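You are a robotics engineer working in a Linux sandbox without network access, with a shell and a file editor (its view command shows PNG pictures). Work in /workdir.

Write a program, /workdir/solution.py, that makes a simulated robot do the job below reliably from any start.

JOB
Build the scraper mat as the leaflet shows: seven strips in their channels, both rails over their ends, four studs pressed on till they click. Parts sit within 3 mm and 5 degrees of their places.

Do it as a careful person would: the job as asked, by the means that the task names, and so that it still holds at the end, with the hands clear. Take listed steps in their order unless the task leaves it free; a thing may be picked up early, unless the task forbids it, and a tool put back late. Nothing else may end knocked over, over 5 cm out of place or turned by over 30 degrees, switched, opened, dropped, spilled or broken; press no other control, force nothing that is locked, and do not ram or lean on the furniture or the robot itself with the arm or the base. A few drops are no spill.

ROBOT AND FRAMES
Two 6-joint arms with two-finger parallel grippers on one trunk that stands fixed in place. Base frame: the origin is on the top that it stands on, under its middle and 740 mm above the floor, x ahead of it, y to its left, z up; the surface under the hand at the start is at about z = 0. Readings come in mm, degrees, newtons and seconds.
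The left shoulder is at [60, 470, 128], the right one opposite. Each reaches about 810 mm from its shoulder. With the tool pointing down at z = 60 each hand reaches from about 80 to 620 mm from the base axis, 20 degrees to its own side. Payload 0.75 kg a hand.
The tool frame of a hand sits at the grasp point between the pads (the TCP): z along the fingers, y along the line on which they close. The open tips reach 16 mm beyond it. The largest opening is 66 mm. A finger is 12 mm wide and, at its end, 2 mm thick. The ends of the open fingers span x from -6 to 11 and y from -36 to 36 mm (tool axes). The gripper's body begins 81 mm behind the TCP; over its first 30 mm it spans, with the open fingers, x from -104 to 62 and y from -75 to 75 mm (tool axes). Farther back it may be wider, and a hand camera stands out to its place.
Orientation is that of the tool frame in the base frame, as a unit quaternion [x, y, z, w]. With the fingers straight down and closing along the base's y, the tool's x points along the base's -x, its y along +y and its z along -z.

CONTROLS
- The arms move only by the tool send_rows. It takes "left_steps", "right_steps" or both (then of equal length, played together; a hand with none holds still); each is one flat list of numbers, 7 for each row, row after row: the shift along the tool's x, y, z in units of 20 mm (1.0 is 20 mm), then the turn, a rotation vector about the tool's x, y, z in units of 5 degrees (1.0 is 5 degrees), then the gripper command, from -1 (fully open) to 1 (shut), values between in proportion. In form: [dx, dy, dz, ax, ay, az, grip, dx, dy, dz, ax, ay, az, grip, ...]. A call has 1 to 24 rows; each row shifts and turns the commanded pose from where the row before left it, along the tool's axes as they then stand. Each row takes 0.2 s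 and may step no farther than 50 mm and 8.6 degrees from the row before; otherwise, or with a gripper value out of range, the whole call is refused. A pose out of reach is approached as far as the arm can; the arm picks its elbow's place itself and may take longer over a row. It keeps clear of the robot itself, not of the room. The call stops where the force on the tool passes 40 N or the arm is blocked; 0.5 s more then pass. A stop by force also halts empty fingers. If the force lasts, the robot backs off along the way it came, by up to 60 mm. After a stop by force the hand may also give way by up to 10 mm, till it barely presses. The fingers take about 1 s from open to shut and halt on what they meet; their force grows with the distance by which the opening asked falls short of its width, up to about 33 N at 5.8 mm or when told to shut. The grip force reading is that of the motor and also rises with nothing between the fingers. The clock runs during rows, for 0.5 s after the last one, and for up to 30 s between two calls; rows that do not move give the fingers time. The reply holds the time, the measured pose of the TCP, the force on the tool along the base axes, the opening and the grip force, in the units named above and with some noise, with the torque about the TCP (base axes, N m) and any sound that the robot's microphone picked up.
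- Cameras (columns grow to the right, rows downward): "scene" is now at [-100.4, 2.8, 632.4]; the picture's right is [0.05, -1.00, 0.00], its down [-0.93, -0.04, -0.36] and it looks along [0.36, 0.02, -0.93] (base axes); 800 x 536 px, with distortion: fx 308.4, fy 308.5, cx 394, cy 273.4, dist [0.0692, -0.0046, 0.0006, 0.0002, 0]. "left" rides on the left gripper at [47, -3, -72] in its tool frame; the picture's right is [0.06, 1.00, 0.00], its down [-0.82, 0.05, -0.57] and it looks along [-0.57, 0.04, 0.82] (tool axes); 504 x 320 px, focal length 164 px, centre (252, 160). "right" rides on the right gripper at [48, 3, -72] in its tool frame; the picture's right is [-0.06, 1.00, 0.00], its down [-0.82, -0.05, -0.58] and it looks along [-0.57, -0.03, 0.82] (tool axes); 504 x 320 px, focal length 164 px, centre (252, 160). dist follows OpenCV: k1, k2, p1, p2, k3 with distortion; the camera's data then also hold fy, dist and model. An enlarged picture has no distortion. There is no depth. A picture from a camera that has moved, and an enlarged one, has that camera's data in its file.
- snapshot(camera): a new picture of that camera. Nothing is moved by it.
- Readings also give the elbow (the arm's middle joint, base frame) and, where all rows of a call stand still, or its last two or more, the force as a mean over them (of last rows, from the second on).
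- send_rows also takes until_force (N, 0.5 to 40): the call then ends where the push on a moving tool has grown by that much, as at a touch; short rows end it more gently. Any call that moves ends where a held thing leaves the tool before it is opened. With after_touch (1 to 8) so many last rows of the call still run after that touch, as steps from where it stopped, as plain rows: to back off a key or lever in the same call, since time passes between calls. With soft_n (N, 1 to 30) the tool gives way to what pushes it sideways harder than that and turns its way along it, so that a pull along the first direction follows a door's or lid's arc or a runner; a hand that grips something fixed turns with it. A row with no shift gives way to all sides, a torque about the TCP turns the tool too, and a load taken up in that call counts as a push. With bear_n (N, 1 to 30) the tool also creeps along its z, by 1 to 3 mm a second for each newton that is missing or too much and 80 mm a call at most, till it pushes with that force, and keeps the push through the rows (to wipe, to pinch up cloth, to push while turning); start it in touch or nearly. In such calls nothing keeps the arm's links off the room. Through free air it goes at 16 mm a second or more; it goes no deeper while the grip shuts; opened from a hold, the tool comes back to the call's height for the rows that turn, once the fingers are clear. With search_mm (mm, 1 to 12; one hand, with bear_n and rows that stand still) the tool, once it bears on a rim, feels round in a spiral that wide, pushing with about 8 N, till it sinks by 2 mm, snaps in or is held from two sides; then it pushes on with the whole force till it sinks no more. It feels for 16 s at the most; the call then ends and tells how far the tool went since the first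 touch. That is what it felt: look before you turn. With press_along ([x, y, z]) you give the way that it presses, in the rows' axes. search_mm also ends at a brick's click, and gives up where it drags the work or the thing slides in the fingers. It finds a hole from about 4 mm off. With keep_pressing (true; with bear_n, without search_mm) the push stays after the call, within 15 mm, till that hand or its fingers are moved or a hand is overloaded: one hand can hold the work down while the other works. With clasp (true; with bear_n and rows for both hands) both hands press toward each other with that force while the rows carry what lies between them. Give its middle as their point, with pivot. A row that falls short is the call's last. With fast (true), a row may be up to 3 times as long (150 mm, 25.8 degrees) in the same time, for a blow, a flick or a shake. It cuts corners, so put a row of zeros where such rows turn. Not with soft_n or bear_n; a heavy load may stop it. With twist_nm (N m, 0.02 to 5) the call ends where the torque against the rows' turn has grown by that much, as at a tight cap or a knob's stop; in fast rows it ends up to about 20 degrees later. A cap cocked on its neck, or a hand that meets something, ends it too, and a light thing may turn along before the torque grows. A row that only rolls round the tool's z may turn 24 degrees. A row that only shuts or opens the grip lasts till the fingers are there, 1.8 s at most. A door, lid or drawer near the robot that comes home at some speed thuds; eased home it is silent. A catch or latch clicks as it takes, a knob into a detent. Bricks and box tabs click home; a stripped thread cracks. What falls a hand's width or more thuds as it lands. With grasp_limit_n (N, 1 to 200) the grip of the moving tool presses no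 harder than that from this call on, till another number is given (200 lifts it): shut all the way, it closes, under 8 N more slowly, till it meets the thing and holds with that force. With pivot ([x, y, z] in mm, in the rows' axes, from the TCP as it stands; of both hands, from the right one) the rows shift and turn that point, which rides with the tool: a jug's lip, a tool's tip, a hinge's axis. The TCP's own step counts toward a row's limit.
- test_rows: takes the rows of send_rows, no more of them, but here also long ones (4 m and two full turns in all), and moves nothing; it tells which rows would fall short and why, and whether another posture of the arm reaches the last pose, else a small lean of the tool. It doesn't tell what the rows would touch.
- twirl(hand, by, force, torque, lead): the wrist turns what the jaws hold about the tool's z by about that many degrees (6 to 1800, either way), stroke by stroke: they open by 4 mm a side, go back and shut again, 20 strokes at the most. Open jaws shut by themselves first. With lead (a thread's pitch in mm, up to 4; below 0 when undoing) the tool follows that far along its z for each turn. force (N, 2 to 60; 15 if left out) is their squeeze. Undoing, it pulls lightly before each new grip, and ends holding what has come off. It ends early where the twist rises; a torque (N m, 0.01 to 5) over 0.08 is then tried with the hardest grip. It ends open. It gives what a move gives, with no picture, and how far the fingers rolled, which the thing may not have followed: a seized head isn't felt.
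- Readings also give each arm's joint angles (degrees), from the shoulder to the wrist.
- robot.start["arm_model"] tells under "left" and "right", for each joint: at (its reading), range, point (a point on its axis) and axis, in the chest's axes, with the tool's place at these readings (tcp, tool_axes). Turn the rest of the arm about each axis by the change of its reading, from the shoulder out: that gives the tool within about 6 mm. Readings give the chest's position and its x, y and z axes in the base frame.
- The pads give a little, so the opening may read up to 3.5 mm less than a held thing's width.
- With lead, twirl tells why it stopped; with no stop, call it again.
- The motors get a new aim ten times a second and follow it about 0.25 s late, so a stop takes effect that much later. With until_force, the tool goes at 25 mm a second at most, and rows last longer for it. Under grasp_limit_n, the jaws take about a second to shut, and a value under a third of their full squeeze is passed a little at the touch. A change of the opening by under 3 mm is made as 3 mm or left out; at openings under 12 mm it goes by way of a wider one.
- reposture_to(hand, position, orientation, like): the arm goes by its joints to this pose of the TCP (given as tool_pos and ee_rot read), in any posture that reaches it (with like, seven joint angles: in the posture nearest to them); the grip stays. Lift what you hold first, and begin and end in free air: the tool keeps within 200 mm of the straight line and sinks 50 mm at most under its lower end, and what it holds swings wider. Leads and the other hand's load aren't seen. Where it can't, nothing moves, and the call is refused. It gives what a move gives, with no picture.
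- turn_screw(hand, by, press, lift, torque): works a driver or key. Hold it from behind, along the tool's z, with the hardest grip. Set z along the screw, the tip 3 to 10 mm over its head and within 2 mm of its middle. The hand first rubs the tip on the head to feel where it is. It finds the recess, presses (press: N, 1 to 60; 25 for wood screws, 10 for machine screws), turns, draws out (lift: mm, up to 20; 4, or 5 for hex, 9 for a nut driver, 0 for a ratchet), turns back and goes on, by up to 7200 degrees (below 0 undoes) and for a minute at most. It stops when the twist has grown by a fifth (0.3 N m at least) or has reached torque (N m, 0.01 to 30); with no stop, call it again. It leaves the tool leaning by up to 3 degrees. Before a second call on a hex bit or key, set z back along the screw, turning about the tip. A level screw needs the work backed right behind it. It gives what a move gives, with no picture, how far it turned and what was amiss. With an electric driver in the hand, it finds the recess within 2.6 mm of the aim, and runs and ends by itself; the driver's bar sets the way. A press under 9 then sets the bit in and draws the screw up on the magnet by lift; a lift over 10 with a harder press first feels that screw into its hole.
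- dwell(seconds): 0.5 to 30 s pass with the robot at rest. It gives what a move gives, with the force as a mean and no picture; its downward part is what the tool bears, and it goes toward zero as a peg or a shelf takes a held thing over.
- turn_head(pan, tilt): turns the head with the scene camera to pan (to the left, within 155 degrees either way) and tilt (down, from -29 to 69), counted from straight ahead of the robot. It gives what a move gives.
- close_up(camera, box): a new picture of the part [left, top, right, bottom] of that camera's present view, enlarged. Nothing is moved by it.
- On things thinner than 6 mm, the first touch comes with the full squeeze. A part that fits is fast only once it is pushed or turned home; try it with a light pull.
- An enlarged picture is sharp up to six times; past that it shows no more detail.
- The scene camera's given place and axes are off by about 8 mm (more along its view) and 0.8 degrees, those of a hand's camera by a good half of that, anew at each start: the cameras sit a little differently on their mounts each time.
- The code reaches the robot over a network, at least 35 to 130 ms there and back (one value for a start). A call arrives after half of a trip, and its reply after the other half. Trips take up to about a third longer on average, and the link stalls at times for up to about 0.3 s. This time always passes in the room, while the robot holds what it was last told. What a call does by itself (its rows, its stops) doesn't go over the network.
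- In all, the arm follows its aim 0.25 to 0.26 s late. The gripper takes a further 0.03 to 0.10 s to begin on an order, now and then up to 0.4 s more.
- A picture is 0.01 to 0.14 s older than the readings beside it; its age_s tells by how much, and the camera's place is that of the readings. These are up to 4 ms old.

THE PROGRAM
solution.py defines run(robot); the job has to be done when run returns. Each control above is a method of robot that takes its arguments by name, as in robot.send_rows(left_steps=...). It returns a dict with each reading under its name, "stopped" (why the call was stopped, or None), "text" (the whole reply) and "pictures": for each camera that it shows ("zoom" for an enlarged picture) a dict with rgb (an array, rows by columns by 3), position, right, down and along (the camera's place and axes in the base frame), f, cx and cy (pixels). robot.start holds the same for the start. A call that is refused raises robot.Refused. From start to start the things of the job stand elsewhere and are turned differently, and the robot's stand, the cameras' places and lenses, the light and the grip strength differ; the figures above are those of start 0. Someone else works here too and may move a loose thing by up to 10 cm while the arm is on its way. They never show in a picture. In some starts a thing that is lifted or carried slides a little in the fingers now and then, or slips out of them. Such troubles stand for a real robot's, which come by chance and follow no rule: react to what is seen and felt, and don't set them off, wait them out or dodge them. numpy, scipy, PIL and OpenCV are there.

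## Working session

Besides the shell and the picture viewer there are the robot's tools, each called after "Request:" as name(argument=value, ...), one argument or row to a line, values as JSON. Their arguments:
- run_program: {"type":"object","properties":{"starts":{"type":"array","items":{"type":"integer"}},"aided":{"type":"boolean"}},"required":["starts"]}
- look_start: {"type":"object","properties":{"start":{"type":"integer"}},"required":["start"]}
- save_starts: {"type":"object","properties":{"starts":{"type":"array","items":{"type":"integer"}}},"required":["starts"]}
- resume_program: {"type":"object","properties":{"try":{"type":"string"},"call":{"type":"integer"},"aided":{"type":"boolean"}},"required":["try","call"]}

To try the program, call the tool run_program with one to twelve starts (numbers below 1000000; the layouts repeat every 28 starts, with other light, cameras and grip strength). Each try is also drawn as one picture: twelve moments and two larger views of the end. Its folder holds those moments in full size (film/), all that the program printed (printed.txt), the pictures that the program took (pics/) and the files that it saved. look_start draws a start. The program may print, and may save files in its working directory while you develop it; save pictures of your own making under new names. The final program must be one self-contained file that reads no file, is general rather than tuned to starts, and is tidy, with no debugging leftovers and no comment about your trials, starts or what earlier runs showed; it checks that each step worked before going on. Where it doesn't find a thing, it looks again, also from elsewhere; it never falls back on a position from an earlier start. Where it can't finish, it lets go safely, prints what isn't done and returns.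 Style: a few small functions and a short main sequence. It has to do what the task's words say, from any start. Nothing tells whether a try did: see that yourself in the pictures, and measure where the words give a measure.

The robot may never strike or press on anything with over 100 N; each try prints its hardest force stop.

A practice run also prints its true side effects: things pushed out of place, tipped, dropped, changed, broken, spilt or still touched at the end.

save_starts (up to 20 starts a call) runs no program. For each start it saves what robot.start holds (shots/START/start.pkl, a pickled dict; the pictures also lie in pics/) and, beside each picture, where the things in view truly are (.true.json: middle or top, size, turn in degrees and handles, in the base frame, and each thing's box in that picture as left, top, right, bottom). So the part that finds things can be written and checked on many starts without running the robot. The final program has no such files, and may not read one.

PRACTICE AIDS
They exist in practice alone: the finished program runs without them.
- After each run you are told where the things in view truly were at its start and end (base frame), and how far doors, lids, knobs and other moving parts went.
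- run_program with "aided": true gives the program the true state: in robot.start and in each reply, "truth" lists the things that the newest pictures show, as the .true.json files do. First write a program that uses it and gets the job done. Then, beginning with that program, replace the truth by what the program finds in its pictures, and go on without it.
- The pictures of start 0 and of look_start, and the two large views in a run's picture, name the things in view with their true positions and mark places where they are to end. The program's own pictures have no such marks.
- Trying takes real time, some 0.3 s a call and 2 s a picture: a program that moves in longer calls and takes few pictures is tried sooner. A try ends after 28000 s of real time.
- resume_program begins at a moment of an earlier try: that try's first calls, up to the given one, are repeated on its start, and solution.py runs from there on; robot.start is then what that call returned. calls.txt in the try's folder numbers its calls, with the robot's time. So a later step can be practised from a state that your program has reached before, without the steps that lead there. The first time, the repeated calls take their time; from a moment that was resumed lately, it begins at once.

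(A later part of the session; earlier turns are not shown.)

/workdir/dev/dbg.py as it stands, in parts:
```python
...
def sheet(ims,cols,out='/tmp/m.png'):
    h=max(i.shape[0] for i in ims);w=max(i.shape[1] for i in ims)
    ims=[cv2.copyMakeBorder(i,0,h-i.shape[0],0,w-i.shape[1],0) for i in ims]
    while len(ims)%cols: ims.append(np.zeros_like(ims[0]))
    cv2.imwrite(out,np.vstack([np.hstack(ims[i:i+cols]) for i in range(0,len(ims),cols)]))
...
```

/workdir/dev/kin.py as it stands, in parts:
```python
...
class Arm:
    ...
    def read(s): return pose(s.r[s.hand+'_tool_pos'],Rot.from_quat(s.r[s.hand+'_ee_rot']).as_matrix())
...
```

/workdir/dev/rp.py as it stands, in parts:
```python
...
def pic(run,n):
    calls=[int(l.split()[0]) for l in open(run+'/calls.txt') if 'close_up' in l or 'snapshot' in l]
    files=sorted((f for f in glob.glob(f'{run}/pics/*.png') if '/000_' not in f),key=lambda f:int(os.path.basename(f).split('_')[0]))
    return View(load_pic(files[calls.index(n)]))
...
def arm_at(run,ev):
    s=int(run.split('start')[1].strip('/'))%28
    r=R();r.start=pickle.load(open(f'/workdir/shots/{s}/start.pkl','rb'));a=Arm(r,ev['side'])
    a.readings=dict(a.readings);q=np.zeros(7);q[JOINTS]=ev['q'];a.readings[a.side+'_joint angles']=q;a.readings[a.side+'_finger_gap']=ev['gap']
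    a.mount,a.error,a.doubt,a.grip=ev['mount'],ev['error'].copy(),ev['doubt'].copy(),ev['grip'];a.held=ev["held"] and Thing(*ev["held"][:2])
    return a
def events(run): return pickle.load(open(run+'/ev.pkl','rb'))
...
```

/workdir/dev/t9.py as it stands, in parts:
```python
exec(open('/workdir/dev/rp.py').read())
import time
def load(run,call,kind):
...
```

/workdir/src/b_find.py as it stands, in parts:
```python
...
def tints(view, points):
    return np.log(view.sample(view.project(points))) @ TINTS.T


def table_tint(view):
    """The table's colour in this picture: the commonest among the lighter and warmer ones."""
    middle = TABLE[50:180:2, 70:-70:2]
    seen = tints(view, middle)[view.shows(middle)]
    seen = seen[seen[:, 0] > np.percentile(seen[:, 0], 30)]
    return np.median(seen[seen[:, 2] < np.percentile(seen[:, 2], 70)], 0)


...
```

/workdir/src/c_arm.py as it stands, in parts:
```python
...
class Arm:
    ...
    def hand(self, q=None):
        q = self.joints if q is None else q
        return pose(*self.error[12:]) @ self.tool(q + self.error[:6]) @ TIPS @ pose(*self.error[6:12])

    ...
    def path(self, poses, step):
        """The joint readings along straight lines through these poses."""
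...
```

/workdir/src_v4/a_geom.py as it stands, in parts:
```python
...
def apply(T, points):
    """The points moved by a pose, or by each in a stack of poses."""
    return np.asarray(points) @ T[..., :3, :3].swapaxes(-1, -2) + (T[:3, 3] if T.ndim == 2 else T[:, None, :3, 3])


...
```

View /tmp/m.png

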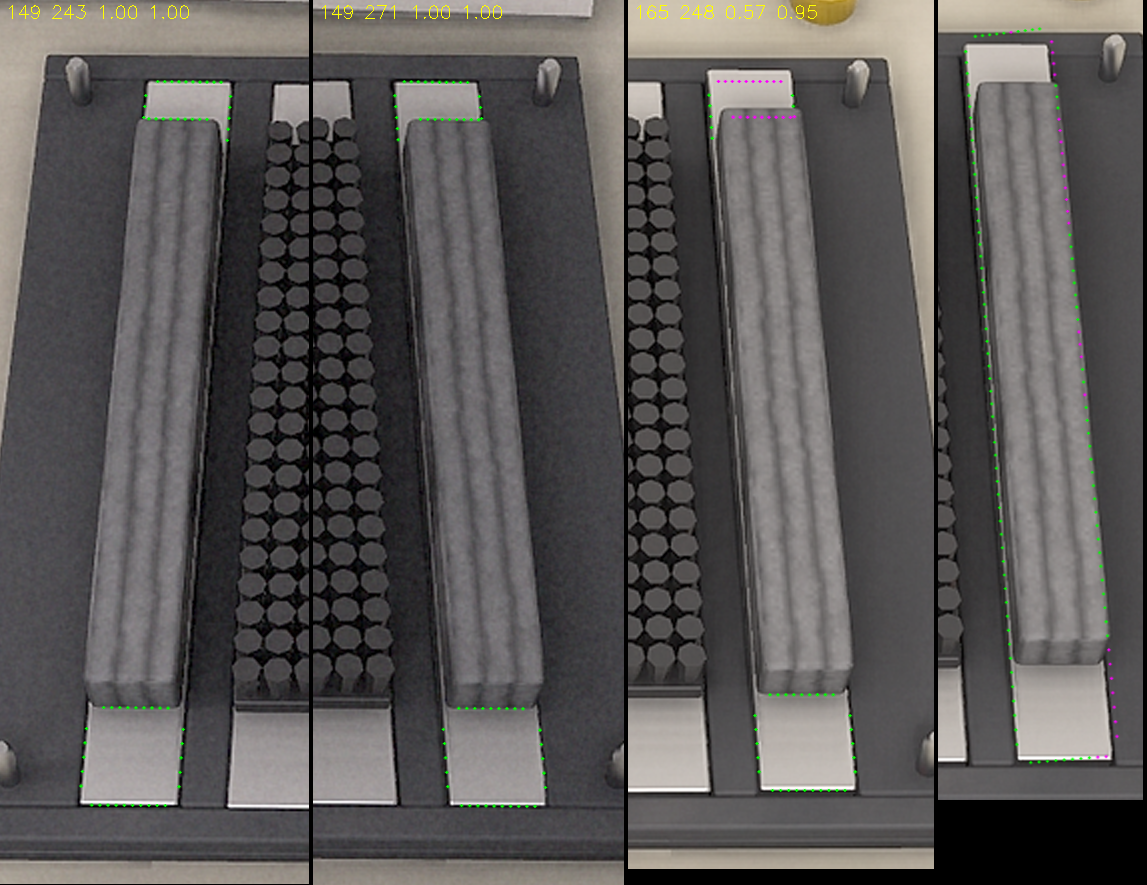

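```bash
cd /workdir; awk -F'[][]' '$2>=279 && $2<=330' runs/019_start149/log.txt | grep -v "learn\|refit \(stud\|leaf\|bed\)" | cut -c1-165 | sed 's/ dq \[[^]]*\]//' | head -60
```

```text
[279]   refit rail match 0.46 0.78 moved [-1.44  5.67 -0.    0.   -0.   -0.18] at [450.2 -10.4  12.   -0.   -0.   89.6]
[279] empty rail False
[279] BRING rail 0
[280]   refit rail match 1.00 1.00 moved [-0.56 -0.14 -0.   -0.   -0.    0.01] at [337.7 482.   -0.   -0.   -0.   22.3]
[280]   refit rail match 1.00 1.00 moved [-0.87 -0.36 -0.    0.   -0.   -0.01] at [ 469.6 -436.1   -0.     0.     0.   -38.9]
[280] PICK left rail [338.1 482.3   4.   -0.   -0.   22.3] q0  cost 11.1 hold [ 0.   0.  -0.5  0.  24.   0. ] goal [455.9  -9.   12.   -0.   -0.   89.7]
[281]   l 10 at [339.3 483.   66.7] off [1.1 0.6 1.2] [-0.1 -0.3 -0.5] F [-11.6  -1.4   0.3] gap 53.0 0.1 t 354.5
[282]   refit rail match 1.00 1.00 moved [ 0.    0.01  0.    0.   -0.   -0.  ] at [338.1 482.3  -0.   -0.   -0.   22.3]
[283]   l 3 at [343.3 483.9  20.1] off [2.1 0.4 0.3] [-0.  -0.   0.4] F [2.9 0.6 6.2] gap 53.0 0.1 t 356.0
[284]   refit rail match 1.00 1.00 moved [ 0.04  0.01 -0.   -0.   -0.   -0.  ] at [338.2 482.4  -0.   -0.   -0.   22.3]
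[285]   l 4 at [337.6 482.6   3.3] off [-0.6  0.2 -0.2] [0.1 0.2 0.3] F [3.1 1.2 4.8] gap 53.0 0.0 t 357.6
[286]   l 1 at [337.5 480.8   2.3] off [-0.1 -1.8 -1. ] [-0.1 -0.  -0.3] F [ 8.   2.3 10.1] gap 31.2 32.9 t 359.0
[287]   l 6 at [335.5 480.3  48.5] off [-2.  -0.6 -3.8] [-0.   0.5 -0.6] F [-0.8  0.9 -9.5] gap 31.2 33.7 t 360.8
[287] PICK -> [ 1.2  0.   1.2  0.  -0.1  0. ]
[288]   l 24 at [412.5  -7.6  68.9] off [-0.2  2.4  4.6] [ 0.1 -0.  -0.1] F [-13.1  15.   -3.4] gap 31.2 33.2 t 366.8
[288] SIGHT
[290] SIGHT -> [61.6  2.7 68.9 -2.9  2.6 89.8] grip [  1.6   0.   -1.9   0.  -21.   -0.3]
[290] THREAD_ON
[291]   l 10 at [455.1 -10.7  39.6] off [-0.8 -1.   0.2] [-0.3 -0.2 -0.1] F [-17.7  18.1  -2.8] gap 31.2 33.5 t 369.9
[291] SIGHT
[293] SIGHT -> [107.4  -0.8  37.3  -0.5   0.2  89.9] grip [  1.7   0.   -1.9   0.  -20.8  -0.3]
[294]   l 1 at [457.2  -9.5  32.5] off [1.3 0.4 0.1] [-0.1  0.2  0.1] F [-16.6  16.5  -1.3] gap 31.2 33.4 t 371.2
[295]   l 1 at [456.7 -10.2  30.3] off [ 0.8 -0.3 -2.1] [ 0.  -0.1  0.3] F [ 20.7 -19.8  -2.4] gap 31.2 33.1 t 372.1
[296]   l 1 at [455.7  -9.8  30.7] off [-0.2  0.1 -1.7] [0.1 0.  0. ] F [ 16.3 -16.6  -4.2] gap 31.2 32.7 t 372.9
[297]   l 1 at [455.1  -9.5  33.1] off [-0.9  0.4  0.6] [ 0.2  0.2 -0.1] F [-1.4  1.7 -8.3] gap 31.2 32.9 t 373.8
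[298]   l 1 at [455.9 -10.9  34.2] off [-0.1 -1.   1.8] [-0.3 -0.1 -0.1] F [ 20.  -20.3  -2.7] gap 31.2 33.2 t 374.8
[298] SIGHT
[300] SIGHT -> [107.6  -1.1  31.3  -0.2   0.1  89.9] grip [  1.7   0.   -2.    0.  -20.8  -0.3]
[301]   l 1 at [456.4  -9.6  31.1] off [ 0.5  0.3 -1.4] [-0.  -0.1  0.1] F [ 15.5 -16.8  -1.3] gap 31.2 33.2 t 376.0
[302]   l 1 at [455.9  -8.9  32.3] off [-0.1  0.9 -0.2] [0.2 0.1 0. ] F [-10.9   9.9  -4.6] gap 31.2 33.2 t 376.9
[303]   l 1 at [457.6 -10.8  34.9] off [ 1.6 -0.9  2.4] [-0.1 -0.2 -0. ] F [-16.9  18.1  -2.6] gap 31.2 32.6 t 377.8
[304]   l 1 at [455.1  -9.4  31. ] off [-0.8  0.5 -1.5] [0.  0.3 0.2] F [ 20.9 -19.7  -2. ] gap 31.2 33.0 t 378.6
[305]   l 1 at [454.3  -9.7  32.1] off [-1.7  0.2 -0.4] [ 0.2 -0.1 -0.1] F [-6.3  7.5 -7. ] gap 31.2 32.9 t 379.4
[306]   l 3 at [455.5 -11.4  29.5] off [-0.4 -1.6  3. ] [-0.2  0.  -0.1] F [-1.7  2.2  3.2] gap 31.2 32.7 t 380.7
[307]   l 2 at [456.8 -10.8  28.9] off [ 0.8 -1.   8.3] [-0.5  0.1  0.1] F [ 8.3 -7.  14.1] gap 31.2 33.3 t 381.8
[308]   l 4 at [456.7 -10.3  41.6] off [ 0.7 -0.4  2.1] [-0.4 -0.  -0.1] F [ 8.8 -7.8 -5.4] gap 31.2 33.2 t 383.2
[309]   l 1 at [456.8  -9.6  41.8] off [0.9 0.2 2.3] [-0.2 -0.   0. ] F [-6.   6.6  0.2] gap 31.2 34.1 t 384.1
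[310]   l 1 at [456.4 -10.   39.7] off [ 0.5 -0.2  0.2] [-0.1 -0.1 -0. ] F [ 4.3 -2.9  3.8] gap 31.2 33.0 t 385.0
[310] SIGHT
[312] SIGHT -> [108.7   0.   37.5   0.3  -0.5  90. ] grip [  1.7   0.   -1.9  -0.  -21.3  -0.3]
[313]   l 1 at [455.8  -8.6  30.1] off [-0.2  1.3 -2.3] [ 0.5 -0.   0.5] F [ 5.6 -4.8  3.6] gap 31.2 33.4 t 386.2
[314]   l 1 at [455.2 -11.1  32. ] off [-0.8 -1.2 -0.4] [ 0.   0.2 -0. ] F [-17.8  17.4  -2. ] gap 31.2 32.8 t 387.1
[315]   l 1 at [455.8 -10.6  31.5] off [-0.2 -0.7 -0.8] [-0.1  0.1 -0.2] F [ 15.6 -16.6  -4.2] gap 31.2 33.3 t 387.9
[316]   l 1 at [455.7 -10.5  33.1] off [-0.2 -0.5  0.7] [-0.2 -0.  -0.2] F [ 20.3 -20.6  -3.1] gap 31.2 32.7 t 388.8
[317]   l 1 at [456.2  -8.3  30.3] off [ 0.2  1.6 -2.1] [ 0.3 -0.2  0.1] F [10.2 -8.6  0.3] gap 31.2 33.3 t 389.6
[317] SIGHT
[319] SIGHT -> [108.4   1.8  28.1   0.   -0.4  90.1] grip [  1.8   0.   -1.7  -0.  -21.3  -0.2]
[320]   l 1 at [455.8  -9.5  33.3] off [-0.1  0.6  1. ] [0. 0. 0.] F [-17.8  17.1  -2.9] gap 31.2 32.8 t 390.9
[321]   l 1 at [457.2 -10.9  34.8] off [ 1.3 -0.9  2.5] [-0.2 -0.1  0.2] F [-17.9  18.   -3.1] gap 31.2 32.3 t 391.7
[322]   l 1 at [456.  -11.7  33.8] off [ 0.1 -1.7  1.5] [-0.2 -0.1 -0.1] F [ 5.3 -4.5  3.2] gap 31.2 33.1 t 392.6
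[323]   l 1 at [454.4 -10.   30.2] off [-1.5  0.  -2.1] [ 0.1  0.2 -0.2] F [ 17.2 -17.3  -2.6] gap 31.2 33.2 t 393.5
[324]   l 1 at [456.1  -9.9  32. ] off [ 0.1  0.1 -0.3] [-0.1 -0.   0. ] F [ 6.5 -7.3 -6.7] gap 31.2 32.8 t 394.3
[325]   l 3 at [456.5  -9.   28.2] off [0.6 1.  1.9] [ 0.1 -0.2  0.1] F [ 3.9 -3.7  3.8] gap 31.2 33.0 t 395.6
[326]   l 2 at [456.6  -9.6  25. ] off [0.7 0.5 4.7] [-0.1 -0.3  0. ] F [ 3.7 -2.2  7.2] gap 31.2 33.5 t 396.6
[326] THREAD_ON -> [108.7   0.5  22.7  -0.3  -0.1  90. ]
[327]   l 1 at [460.7  -7.   25.1] off [4.1 2.6 0.1] [-0.1 -0.2  0.4] F [-2.5  3.4 -4.9] gap 40.6 0.0 t 397.5
[328]   l 6 at [456.6  -1.8  75.2] off [-3.9 -2.1  1.6] [ 0.2 -0.1 -0.4] F [-1.5  0.9 -7.9] gap 41.3 0.1 t 399.4
[330]   l 27 at [300.2 468.7 279.3] off [ 0.2 -1.3 -0.7] [-0.3  0.   0. ] F [ 1.5 -0.6 -7.3] gap 41.3 0.1 t 406.6
```

```bash
cd /workdir; awk -F'[][]' '$2>=331' runs/019_start149/log.txt | grep -E "refit rail.*at \[ ?45|recognise rail|COAX|PICK [lr]|TROUBLE in (bring)|THREAD_ON ->" | cut -c1-150 | head -24; cat > /tmp/a.py <<'E'
exec(open('dev/rp.py').read())
run='runs/019_start149'
cs=[e['call'] for e in events(run) if e['what']=='refit' and e['kind']=='bed' and e['call']>330]
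ims=[pic(run,c).rgb[:230,130:700,::-1].astype(np.uint8).copy() for c in [cs[0],cs[1],cs[2],cs[3],cs[5],cs[-1]]]
for im,c in zip(ims,[cs[0],cs[1],cs[2],cs[3],cs[5],cs[-1]]): cv2.putText(im,str(c),(5,18),0,.6,(0,255,255))
sheet(ims,2)
E
python3 /tmp/a.py
```

```text
[333]   recognise rail [472. -12.  87.] -> 7.1 1.00 rail [458.1  -8.4  18.4   0.    0.2  88.2] q0 askew
[333] PICK right rail [458.1  -8.4  18.4   0.    0.2  88.2] q0 askew cost 16.3 hold [  0.    0.   -0.5   0.  -24.    0. ] goal [130.   0.   0.   0.   
[335]   refit rail match 0.99 1.00 moved [-0.73  0.65  0.72 -0.09 -1.43  1.28] at [457.4  -9.2  15.1   1.1  -1.   89.4]
[337]   refit rail match 1.00 1.00 moved [-0.05 -0.    0.    0.   -0.11  0.1 ] at [457.4  -9.2  15.1   1.2  -1.1  89.5]
[339] TROUBLE in bring something is in the way
[345]   recognise rail [472. -12.  87.] -> 7.1 1.00 rail [457.7  -8.8  18.8   0.5  -0.5  88.8] q0 askew
[345] COAX_RAIL [109.8   0.2  14.8   0.5  -0.5  89. ] [456.5 129.   12. ]
[356]   recognise rail [472. -12. -90.] -> 7.1 1.00 rail [457.4  -9.3  19.1   1.1   1.1 -90.5] q0 askew
[356] COAX_RAIL [109.5  -0.2  15.1   1.1   1.1 -90.2] [456.5 129.   12. ]
[369]   recognise rail [472. -12. -90.] -> 7.1 1.00 rail [457.4  -9.3  19.1   1.1   1.1 -90.5] q0 askew
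[369] PICK left rail [457.4  -9.3  19.1   1.1   1.1 -90.5] q0 askew cost 17.7 hold [  0.    0.   -0.5   0.  -24.    0. ] goal [170. -40.   0.  -0.  -0
[372]   refit rail match 1.00 1.00 moved [-0.09 -0.03  0.03 -0.01 -0.16 -0.15] at [457.4  -9.1  15.1   1.    1.  -90.7]
[375]   refit rail match 1.00 1.00 moved [-0.02 -0.   -0.01 -0.01 -0.07 -0.06] at [457.4  -9.   15.1   0.9   0.9 -90.7]
[378] TROUBLE in bring something is in the way
[385]   recognise rail [472. -12.  87.] -> 7.1 1.00 rail [457.5  -8.8  19.    0.4  -0.4  88.7] q0 askew
[385] COAX_RAIL [109.6   0.2  15.    0.4  -0.4  89. ] [456.6 129.   12. ]
[397]   recognise rail [472. -12.  87.] -> 7.1 1.00 rail [457.5  -8.8  19.    0.4  -0.3  88.7] q0 askew
[397] COAX_RAIL [109.6   0.3  15.    0.4  -0.3  88.9] [456.6 129.   12. ]
[408]   recognise rail [472. -12.  87.] -> 7.1 1.00 rail [458.2  -8.4  18.3  -0.1   0.3  88. ] q0 askew
[408] PICK right rail [458.2  -8.4  18.3  -0.1   0.3  88. ] q0 askew cost 20.4 hold [  0.    0.    1.5   0.  -24.    0. ] goal [170.  40.   0.   0.   
[410]   refit rail match 1.00 1.00 moved [-0.66  0.44  0.5  -0.11 -1.22  1.1 ] at [457.7  -9.   14.8   0.8  -0.8  89.1]
[414]   refit rail match 1.00 1.00 moved [-0.07  0.02  0.02  0.01 -0.16  0.14] at [457.7  -9.1  14.8   0.9  -0.9  89.3]
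[419] TROUBLE in bring something is in the way
[426]   recognise rail [472. -12.  87.] -> 7.1 1.00 rail [457.5  -8.8  19.    0.4  -0.4  88.7] q0 askew
```

View /tmp/m.png

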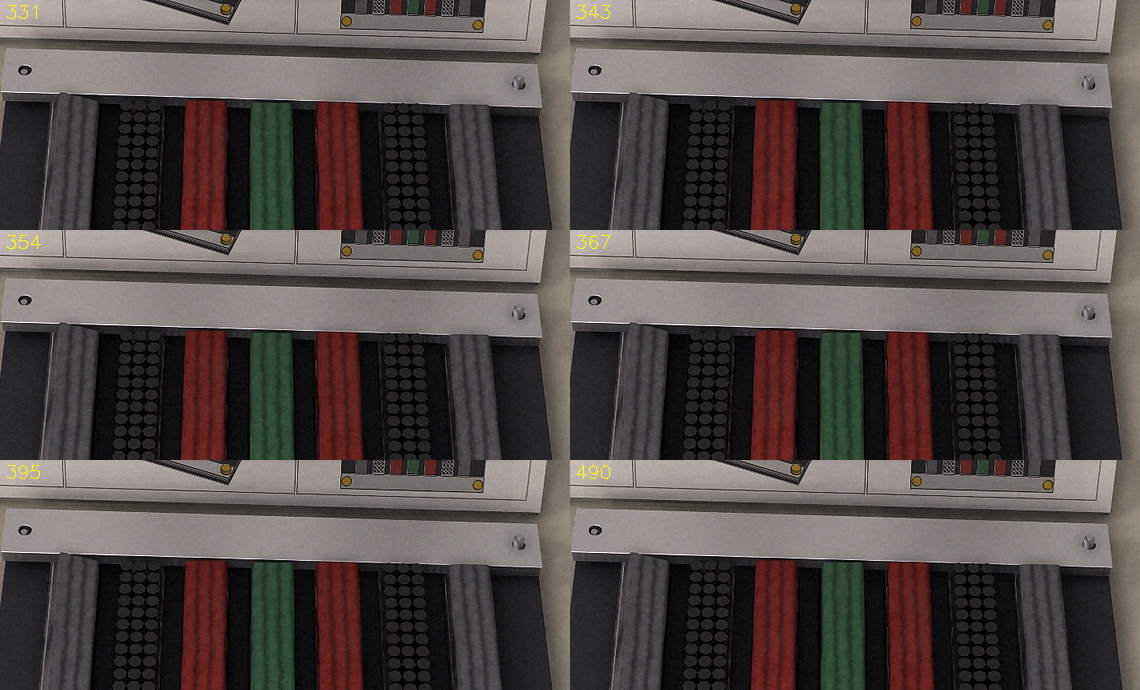

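```bash
cd /workdir; cat > /tmp/a.py <<'E'
exec(open('dev/rp.py').read())
run='runs/019_start149'
cs=[279,289,292,299,311,318,331]
ims=[pic(run,c).rgb[:,60:340,::-1].astype(np.uint8).copy() for c in cs[:1]+cs[2:]]
for im,c in zip(ims,cs[:1]+cs[2:]): cv2.putText(im,str(c),(5,18),0,.6,(0,255,255))
sheet(ims,6)
E
python3 /tmp/a.py
```

```text
(no output)
```

View /tmp/m.png

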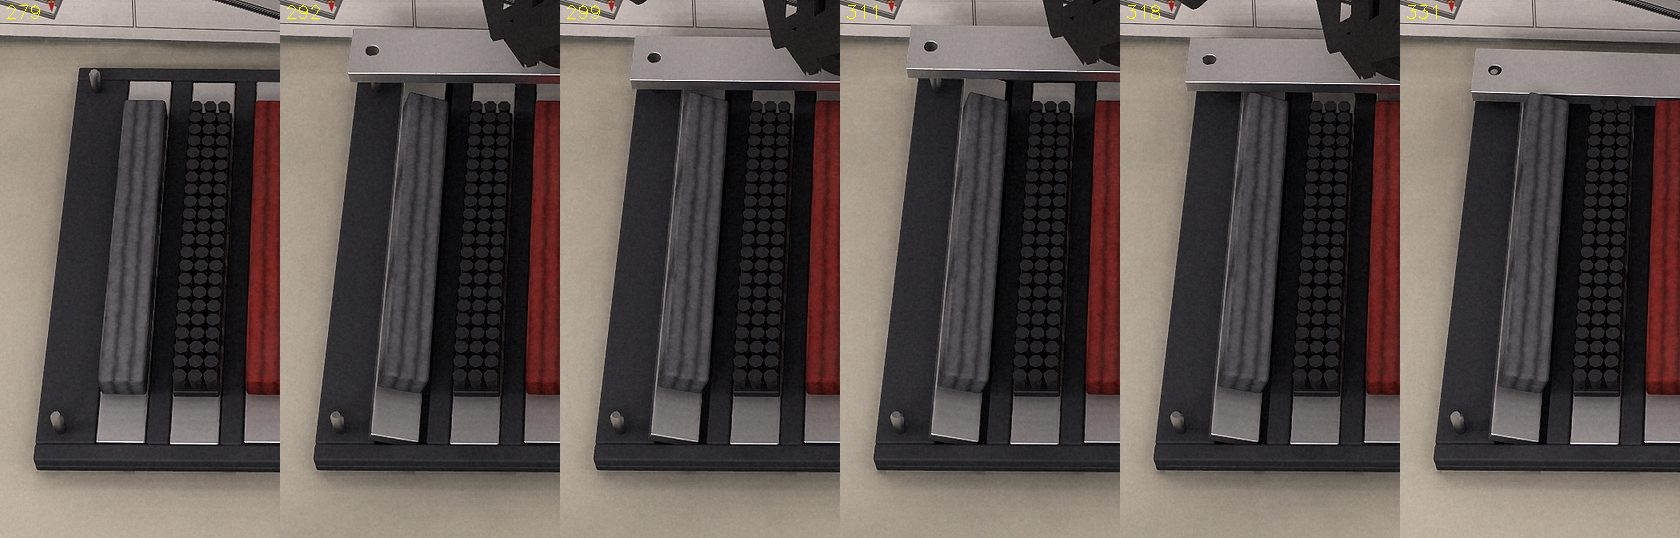

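```bash
cd /workdir; cat > /tmp/a.py <<'E'
exec(open('dev/rp.py').read())
run='runs/019_start149'
E=events(run);L=pickle.load(open(run+'/log.pkl','rb'))
ev=[e for e in E if e['what']=='look' and e['call']==289][0];a=arm_at(run,ev)
l0=[l for l in L if l['call']==287][0];l1=[l for l in L if l['call']==288][0]
a.plan=l0['q'];goal=a.hand(l1['plan'])
for q in a.path([goal],22):
    T=a.hand(q)@a.grip;ends=apply(T,[(150,0,0),(-150,0,0)]);print(ends.round(0).ravel(),end=' | ')
cv2.imwrite('/tmp/m.png',pic(run,289).rgb[:,:,::-1])
E
python3 /tmp/a.py
```

```text
[477. 526.  49. 202. 406.  45.] | [477. 514.  53. 207. 384.  42.] | [477. 502.  57. 212. 362.  39.] | [476. 489.  61. 219. 337.  36.] | [476. 474.  66. 226. 312.  33.] | [474. 460.  70. 233. 285.  30.] | [473. 444.  74. 242. 258.  27.] | [471. 428.  78. 251. 230.  25.] | [468. 411.  81. 261. 202.  23.] | [465. 393.  84. 271. 173.  22.] | [462. 376.  86. 282. 144.  22.] | [458. 357.  87. 292. 116.  22.] | [454. 339.  87. 304.  87.  23.] | [450. 320.  87. 315.  59.  25.] | [446. 301.  86. 326.  32.  27.] | [442. 282.  84. 337.   6.  30.] | [438. 263.  82. 348. -19.  34.] | [434. 244.  79. 359. -44.  38.] | [430. 225.  76. 369. -66.  42.] | [426. 207.  73. 379. -88.  46.] | [ 422.  189.   70.  388. -108.   51.] | [ 419.  172.   67.  397. -127.   55.] | [ 416.  156.   64.  405. -143.   58.] | [ 414.  141.   62.  412. -159.   62.] | [ WARN:0@0.287] global loadsave.cpp:1063 imwrite_ Unsupported depth image for selected encoder is fallbacked to CV_8U.
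```

View /tmp/m.png

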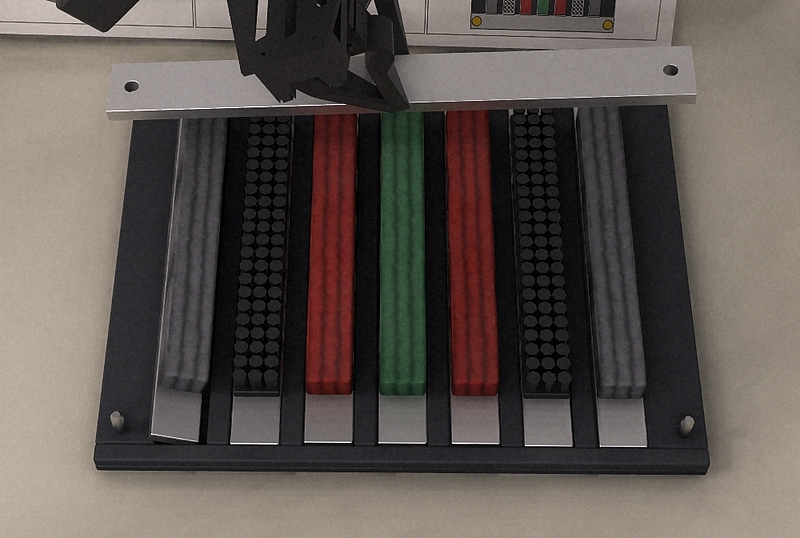

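```bash
cd /workdir
for r in 150 154; do n=$(grep -n -m1 "TROUBLE in pick the grasp" runs/019_start$r/log.txt | cut -d: -f1); sed -n "$((n-22)),$((n+22))p" runs/019_start$r/log.txt | grep -E "PICK|stud|  [lr] [0-9]" | grep -v "refit stud.*moved.*at.*xx" | sed 's/ dq \[[^]]*\]//' | cut -c1-150 | tail -19; done
```

```text
[520]   recognise stud [456.2 -40.9  37.2] -> 0.1 0.50 stud [ 449.   -47.1   31.3   45.1   13.  -137. ] q0 askew
[521]   r 4 at [454.9 -42.4  26.4] off [-1.2 -1.5 -1.8] [-0.   0.1  0. ] F [ -9.9 -12.6   1.9] gap 32.8 0.0 t 618.2
[522]   r 1 at [456.5 -40.   28.3] off [0.4 0.9 0.1] [-0.  -0.1 -0. ] F [-11.5 -14.1  -0.3] gap 32.8 0.0 t 619.1
[523]   r 1 at [458.6 -38.5  32. ] off [2.  1.5 3.7] [ 0.  -0.1 -0.1] F [-7.4 -9.7  7.2] gap 12.8 32.3 t 620.3
[524]   r 1 at [457.4 -37.4  32. ] off [0.9 2.6 3.7] [-0.  -0.2 -0. ] F [-1.  -0.8  4. ] gap 33.6 0.0 t 621.3
[525]   r 6 at [456.7 -36.2  83.9] off [-0.7  1.2 -1.1] [0.  0.1 0. ] F [-0.2 -0.9 -8.2] gap 33.6 0.1 t 623.1
[527]   r 23 at [ 303.4 -470.9  278. ] off [ 3.4 -0.8 -2. ] [-0.2 -0.2 -0.2] F [ 1.8  0.3 -8.1] gap 33.6 0.0 t 629.4
[528]   refit stud match 1.00 1.00 moved [ 0.52 -0.18  0.    0.   -0.    0.  ] at [460.4 -41.6  21.    0.   -0.   -1.2]
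[528] SEATED stud True
[529]   r 23 at [460.2 -39.8  75. ] off [-1.8 -1.8  1. ] [-0.6  0.3 -0.2] F [-12.1 -13.6  -0.2] gap 0.0 26.0 t 635.3
[531]   r 3 at [463.3 -35.8  51.5] off [1.3 2.2 3.5] [ 0.3 -0.3  0.4] F [3.1 2.9 6.6] gap 0.0 25.1 t 636.7
[532]   r 1 at [461.4 -38.4  45.4] off [-0.6 -0.3 -2.6] [-0.1  0.1  0. ] F [16.4 16.5 -2.1] gap 0.0 26.2 t 637.5
[533]   r 1 at [462.7 -38.6  47.4] off [ 0.7 -0.6 -0.6] [-0.  -0.1 -0.5] F [-0.9 -1.4 -8.1] gap 0.0 25.8 t 638.3
[535]   r 1 at [460.5 -36.6  43.2] off [-1.5  1.4  3.2] [0.4 0.1 0.3] F [1.7 3.1 5.8] gap 0.0 25.8 t 639.2
[536]   r 1 at [462.1 -38.8  38.2] off [ 0.1 -0.7 -1.8] [-0.   0.3  0.1] F [-1.7 -2.   3.9] gap 0.0 25.6 t 640.0
[537]   r 1 at [462.1 -38.5  37.6] off [ 0.1 -0.4 -2.4] [-0.4 -0.2 -0.1] F [ 3.5  2.8 -6.4] gap 0.0 26.7 t 640.9
[538]   r 1 at [463.7 -38.2  42.4] off [ 1.7 -0.2  2.4] [ 0.2 -0.4 -0.2] F [ 1.9  1.8 -6.7] gap 0.0 25.9 t 641.7
[539]   r 1 at [461.1 -36.4  42.6] off [-0.9  1.7  2.6] [0.6 0.1 0.4] F [-1.1 -0.7  3.8] gap 0.0 25.6 t 642.6
[540]   r 7 at [462.3 -38.3  33.7] off [ 0.4 -0.3  4.7] [-0.   0.   0.1] F [-3.1 -1.9  9.9] gap 0.0 25.7 t 644.6
[494]   r 1 at [ 551.7 -209.5    2.7] off [ 0.2 -0.6 -2.3] [0.1 0.2 0.2] F [-7.1 -3.4  2.4] gap 41.0 0.1 t 604.4
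[495]   r 1 at [ 549.9 -209.6    1.4] off [-1.6 -0.7 -3.6] [-0.4  0.5  0.2] F [ 4.4  2.4 -5.8] gap 41.0 0.1 t 605.2
[496]   r 1 at [ 551.1 -209.     5.9] off [-0.4 -0.1  0.9] [-0.1  0.1 -0.1] F [ 4.5  1.8 -6.4] gap 41.0 0.0 t 605.9
[497]   r 1 at [ 553.8 -207.    11.9] off [2.7 2.  5.9] [ 0.7 -1.   0. ] F [14.9  7.2 -2.2] gap 0.0 18.3 t 607.3
[498]   r 1 at [ 554.1 -207.6   11.9] off [3.  1.4 5.9] [ 0.8 -1.   0. ] F [11.3  6.  -2.1] gap 41.0 0.0 t 608.5
[499]   r 8 at [ 555.  -207.3   87.9] off [0.9 0.3 2.9] [ 0.5 -0.5  0.1] F [-1.8 -0.5 -7.8] gap 41.0 0.0 t 610.7
[501]   r 19 at [ 300.7 -467.9  278.7] off [ 0.7  2.1 -1.3] [ 0.2 -0.8 -0. ] F [-0.2  0.  -7.3] gap 41.0 0.1 t 616.2
[502]   refit stud match 0.00 0.00 moved [-0. -0.  0.  0.  0.  0.] at [224.6 -32.6  21.    0.    0.   -0.3]
[502] SEATED stud False
[502] BRING stud 1
[504]   recognise stud [ 548. -208.    0.] -> 3.4 1.00 stud [ 551.8 -208.3    6.    -0.    -0.    -2. ] q0 
[504] PICK right stud [ 551.8 -208.3    6.    -0.    -0.    -2. ] q0  cost 0.7 hold [  0.    0.   -1.    3.1 -11.7  29.9] goal [224.6 -32.6  21.    0.
[505]   r 20 at [ 552.2 -212.1   66.6] off [ 0.3 -3.8 -0.4] [-0.1  0.3  0.1] F [-20.3  -9.   -3.4] gap 41.0 0.1 t 622.6
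[506]   refit stud match 1.00 1.00 moved [ 0.08 -0.02 -0.    0.   -0.   -0.08] at [ 551.9 -208.3   -0.    -0.    -0.    -2.1]
[507]   r 3 at [ 551.6 -207.7   23.6] off [1.2 1.4 1.8] [-0.  -0.2 -0. ] F [5.1 1.8 4.5] gap 41.0 0.0 t 623.8
[508]   r 1 at [ 549.8 -209.    19.9] off [-0.7  0.1 -2. ] [-0.   0.   0.1] F [20.5 11.1 -0.6] gap 41.0 0.0 t 624.6
[509]   refit stud match 1.00 1.00 moved [ 0.02 -0.06 -0.    0.    0.    0.13] at [ 551.9 -208.4   -0.     0.    -0.    -1.9]
[510]   r 4 at [ 553.  -208.9    7.1] off [ 1.1 -0.5  2.1] [ 0.1 -0.4 -0.1] F [2.3 0.3 4.6] gap 41.0 0.0 t 626.1
[511]   r 1 at [ 552.1 -209.4    3.6] off [ 0.2 -1.  -1.4] [-0.1  0.  -0.1] F [-17.4  -9.   -1.3] gap 41.0 0.1 t 627.0
```

```bash
cd /workdir; cat > dev/t11.py <<'E'
exec(open('/workdir/dev/rp.py').read())
for run in sorted(glob.glob('runs/01[89]_*')):
    E=events(run);e=[e for e in E if e['what']=='candidates' and e['kind']=='brush'][0]
    c,p,s=e['view'];v=pic(run,c);v.pose=p
    found=[(x['kind'],x['found']) for x in E if x['what']=='recognise' and x['call']<40 and x['found'] is not None and x['kind'] in('brush','grey')]
    out=[]
    for k,T in found:
        pts=apply(T,np.stack(np.meshgrid(np.arange(-80,81,4.),[-5,0,5],[21.]),-1).reshape(-1,3)[None])
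        t=np.median(tints(v,pts)[0],0)-table_tint(v);out.append(f'{k}:{t[0]:.2f}')
    print(run[-3:],'table %.0f'%np.exp(table_tint(v)[0]),*out)
E
python3 dev/t11.py
```

```text
111 table 168 brush:-1.35 brush:-1.31 grey:-0.56 grey:-0.64
112 table 129 brush:-1.20 brush:-1.11 brush:-1.13 grey:-0.55 grey:-0.68
113 table 164 brush:-1.29 brush:-1.30 grey:-0.56 grey:-0.66
118 table 155 brush:-1.30 brush:-1.25 grey:-0.59 grey:-0.72
121 table 172 brush:-1.30 brush:-1.25 grey:-0.66 grey:-0.54
122 table 161 brush:-1.35 brush:-1.36 grey:-0.61 grey:-0.72
141 table 161 brush:-1.27 brush:-1.30 grey:-0.68 grey:-0.56
143 table 135 brush:-1.24 brush:-1.34 grey:-0.63 grey:-0.72
144 table 145
149 table 154 brush:-1.25 brush:-1.31 grey:-0.68 grey:-0.55
150 table 145 brush:-1.32 brush:-1.29 grey:-0.62 grey:-0.73
151 table 125 brush:-1.22 brush:-1.24 grey:-0.68 grey:-0.60
154 table 149 brush:-1.36 brush:-1.32 grey:-0.68 grey:-0.63
159 table 164 brush:-1.36 brush:-1.34 grey:-0.58 grey:-0.68
162 table 166 brush:-1.27 brush:-1.24 brush:-0.71 grey:-0.59
163 table 152 brush:-1.35 brush:-1.32 grey:-0.71 grey:-0.59
165 table 191 brush:-1.35 brush:-1.28 grey:-0.65 grey:-0.56
167 table 164 brush:-1.27 brush:-1.29 grey:-0.54 grey:-0.68
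```

```bash
cd /workdir; ls; wc -l src/* dev/hook.py; cat build.sh
```

```text
build.sh
dev
pics
runs
shots
solution.py
src
src_v1
src_v2
src_v3
src_v4
start0
  318 src/a_geom.py
  190 src/b_find.py
  321 src/c_arm.py
  134 src/d_plan.py
  336 src/e_job.py
  105 dev/hook.py
 1404 total
# sh build.sh [extra dev files] -> solution.py with the development hook
cat src/a_geom.py src/b_find.py src/c_arm.py src/d_plan.py src/e_job.py dev/hook.py "$@" > solution.py
```

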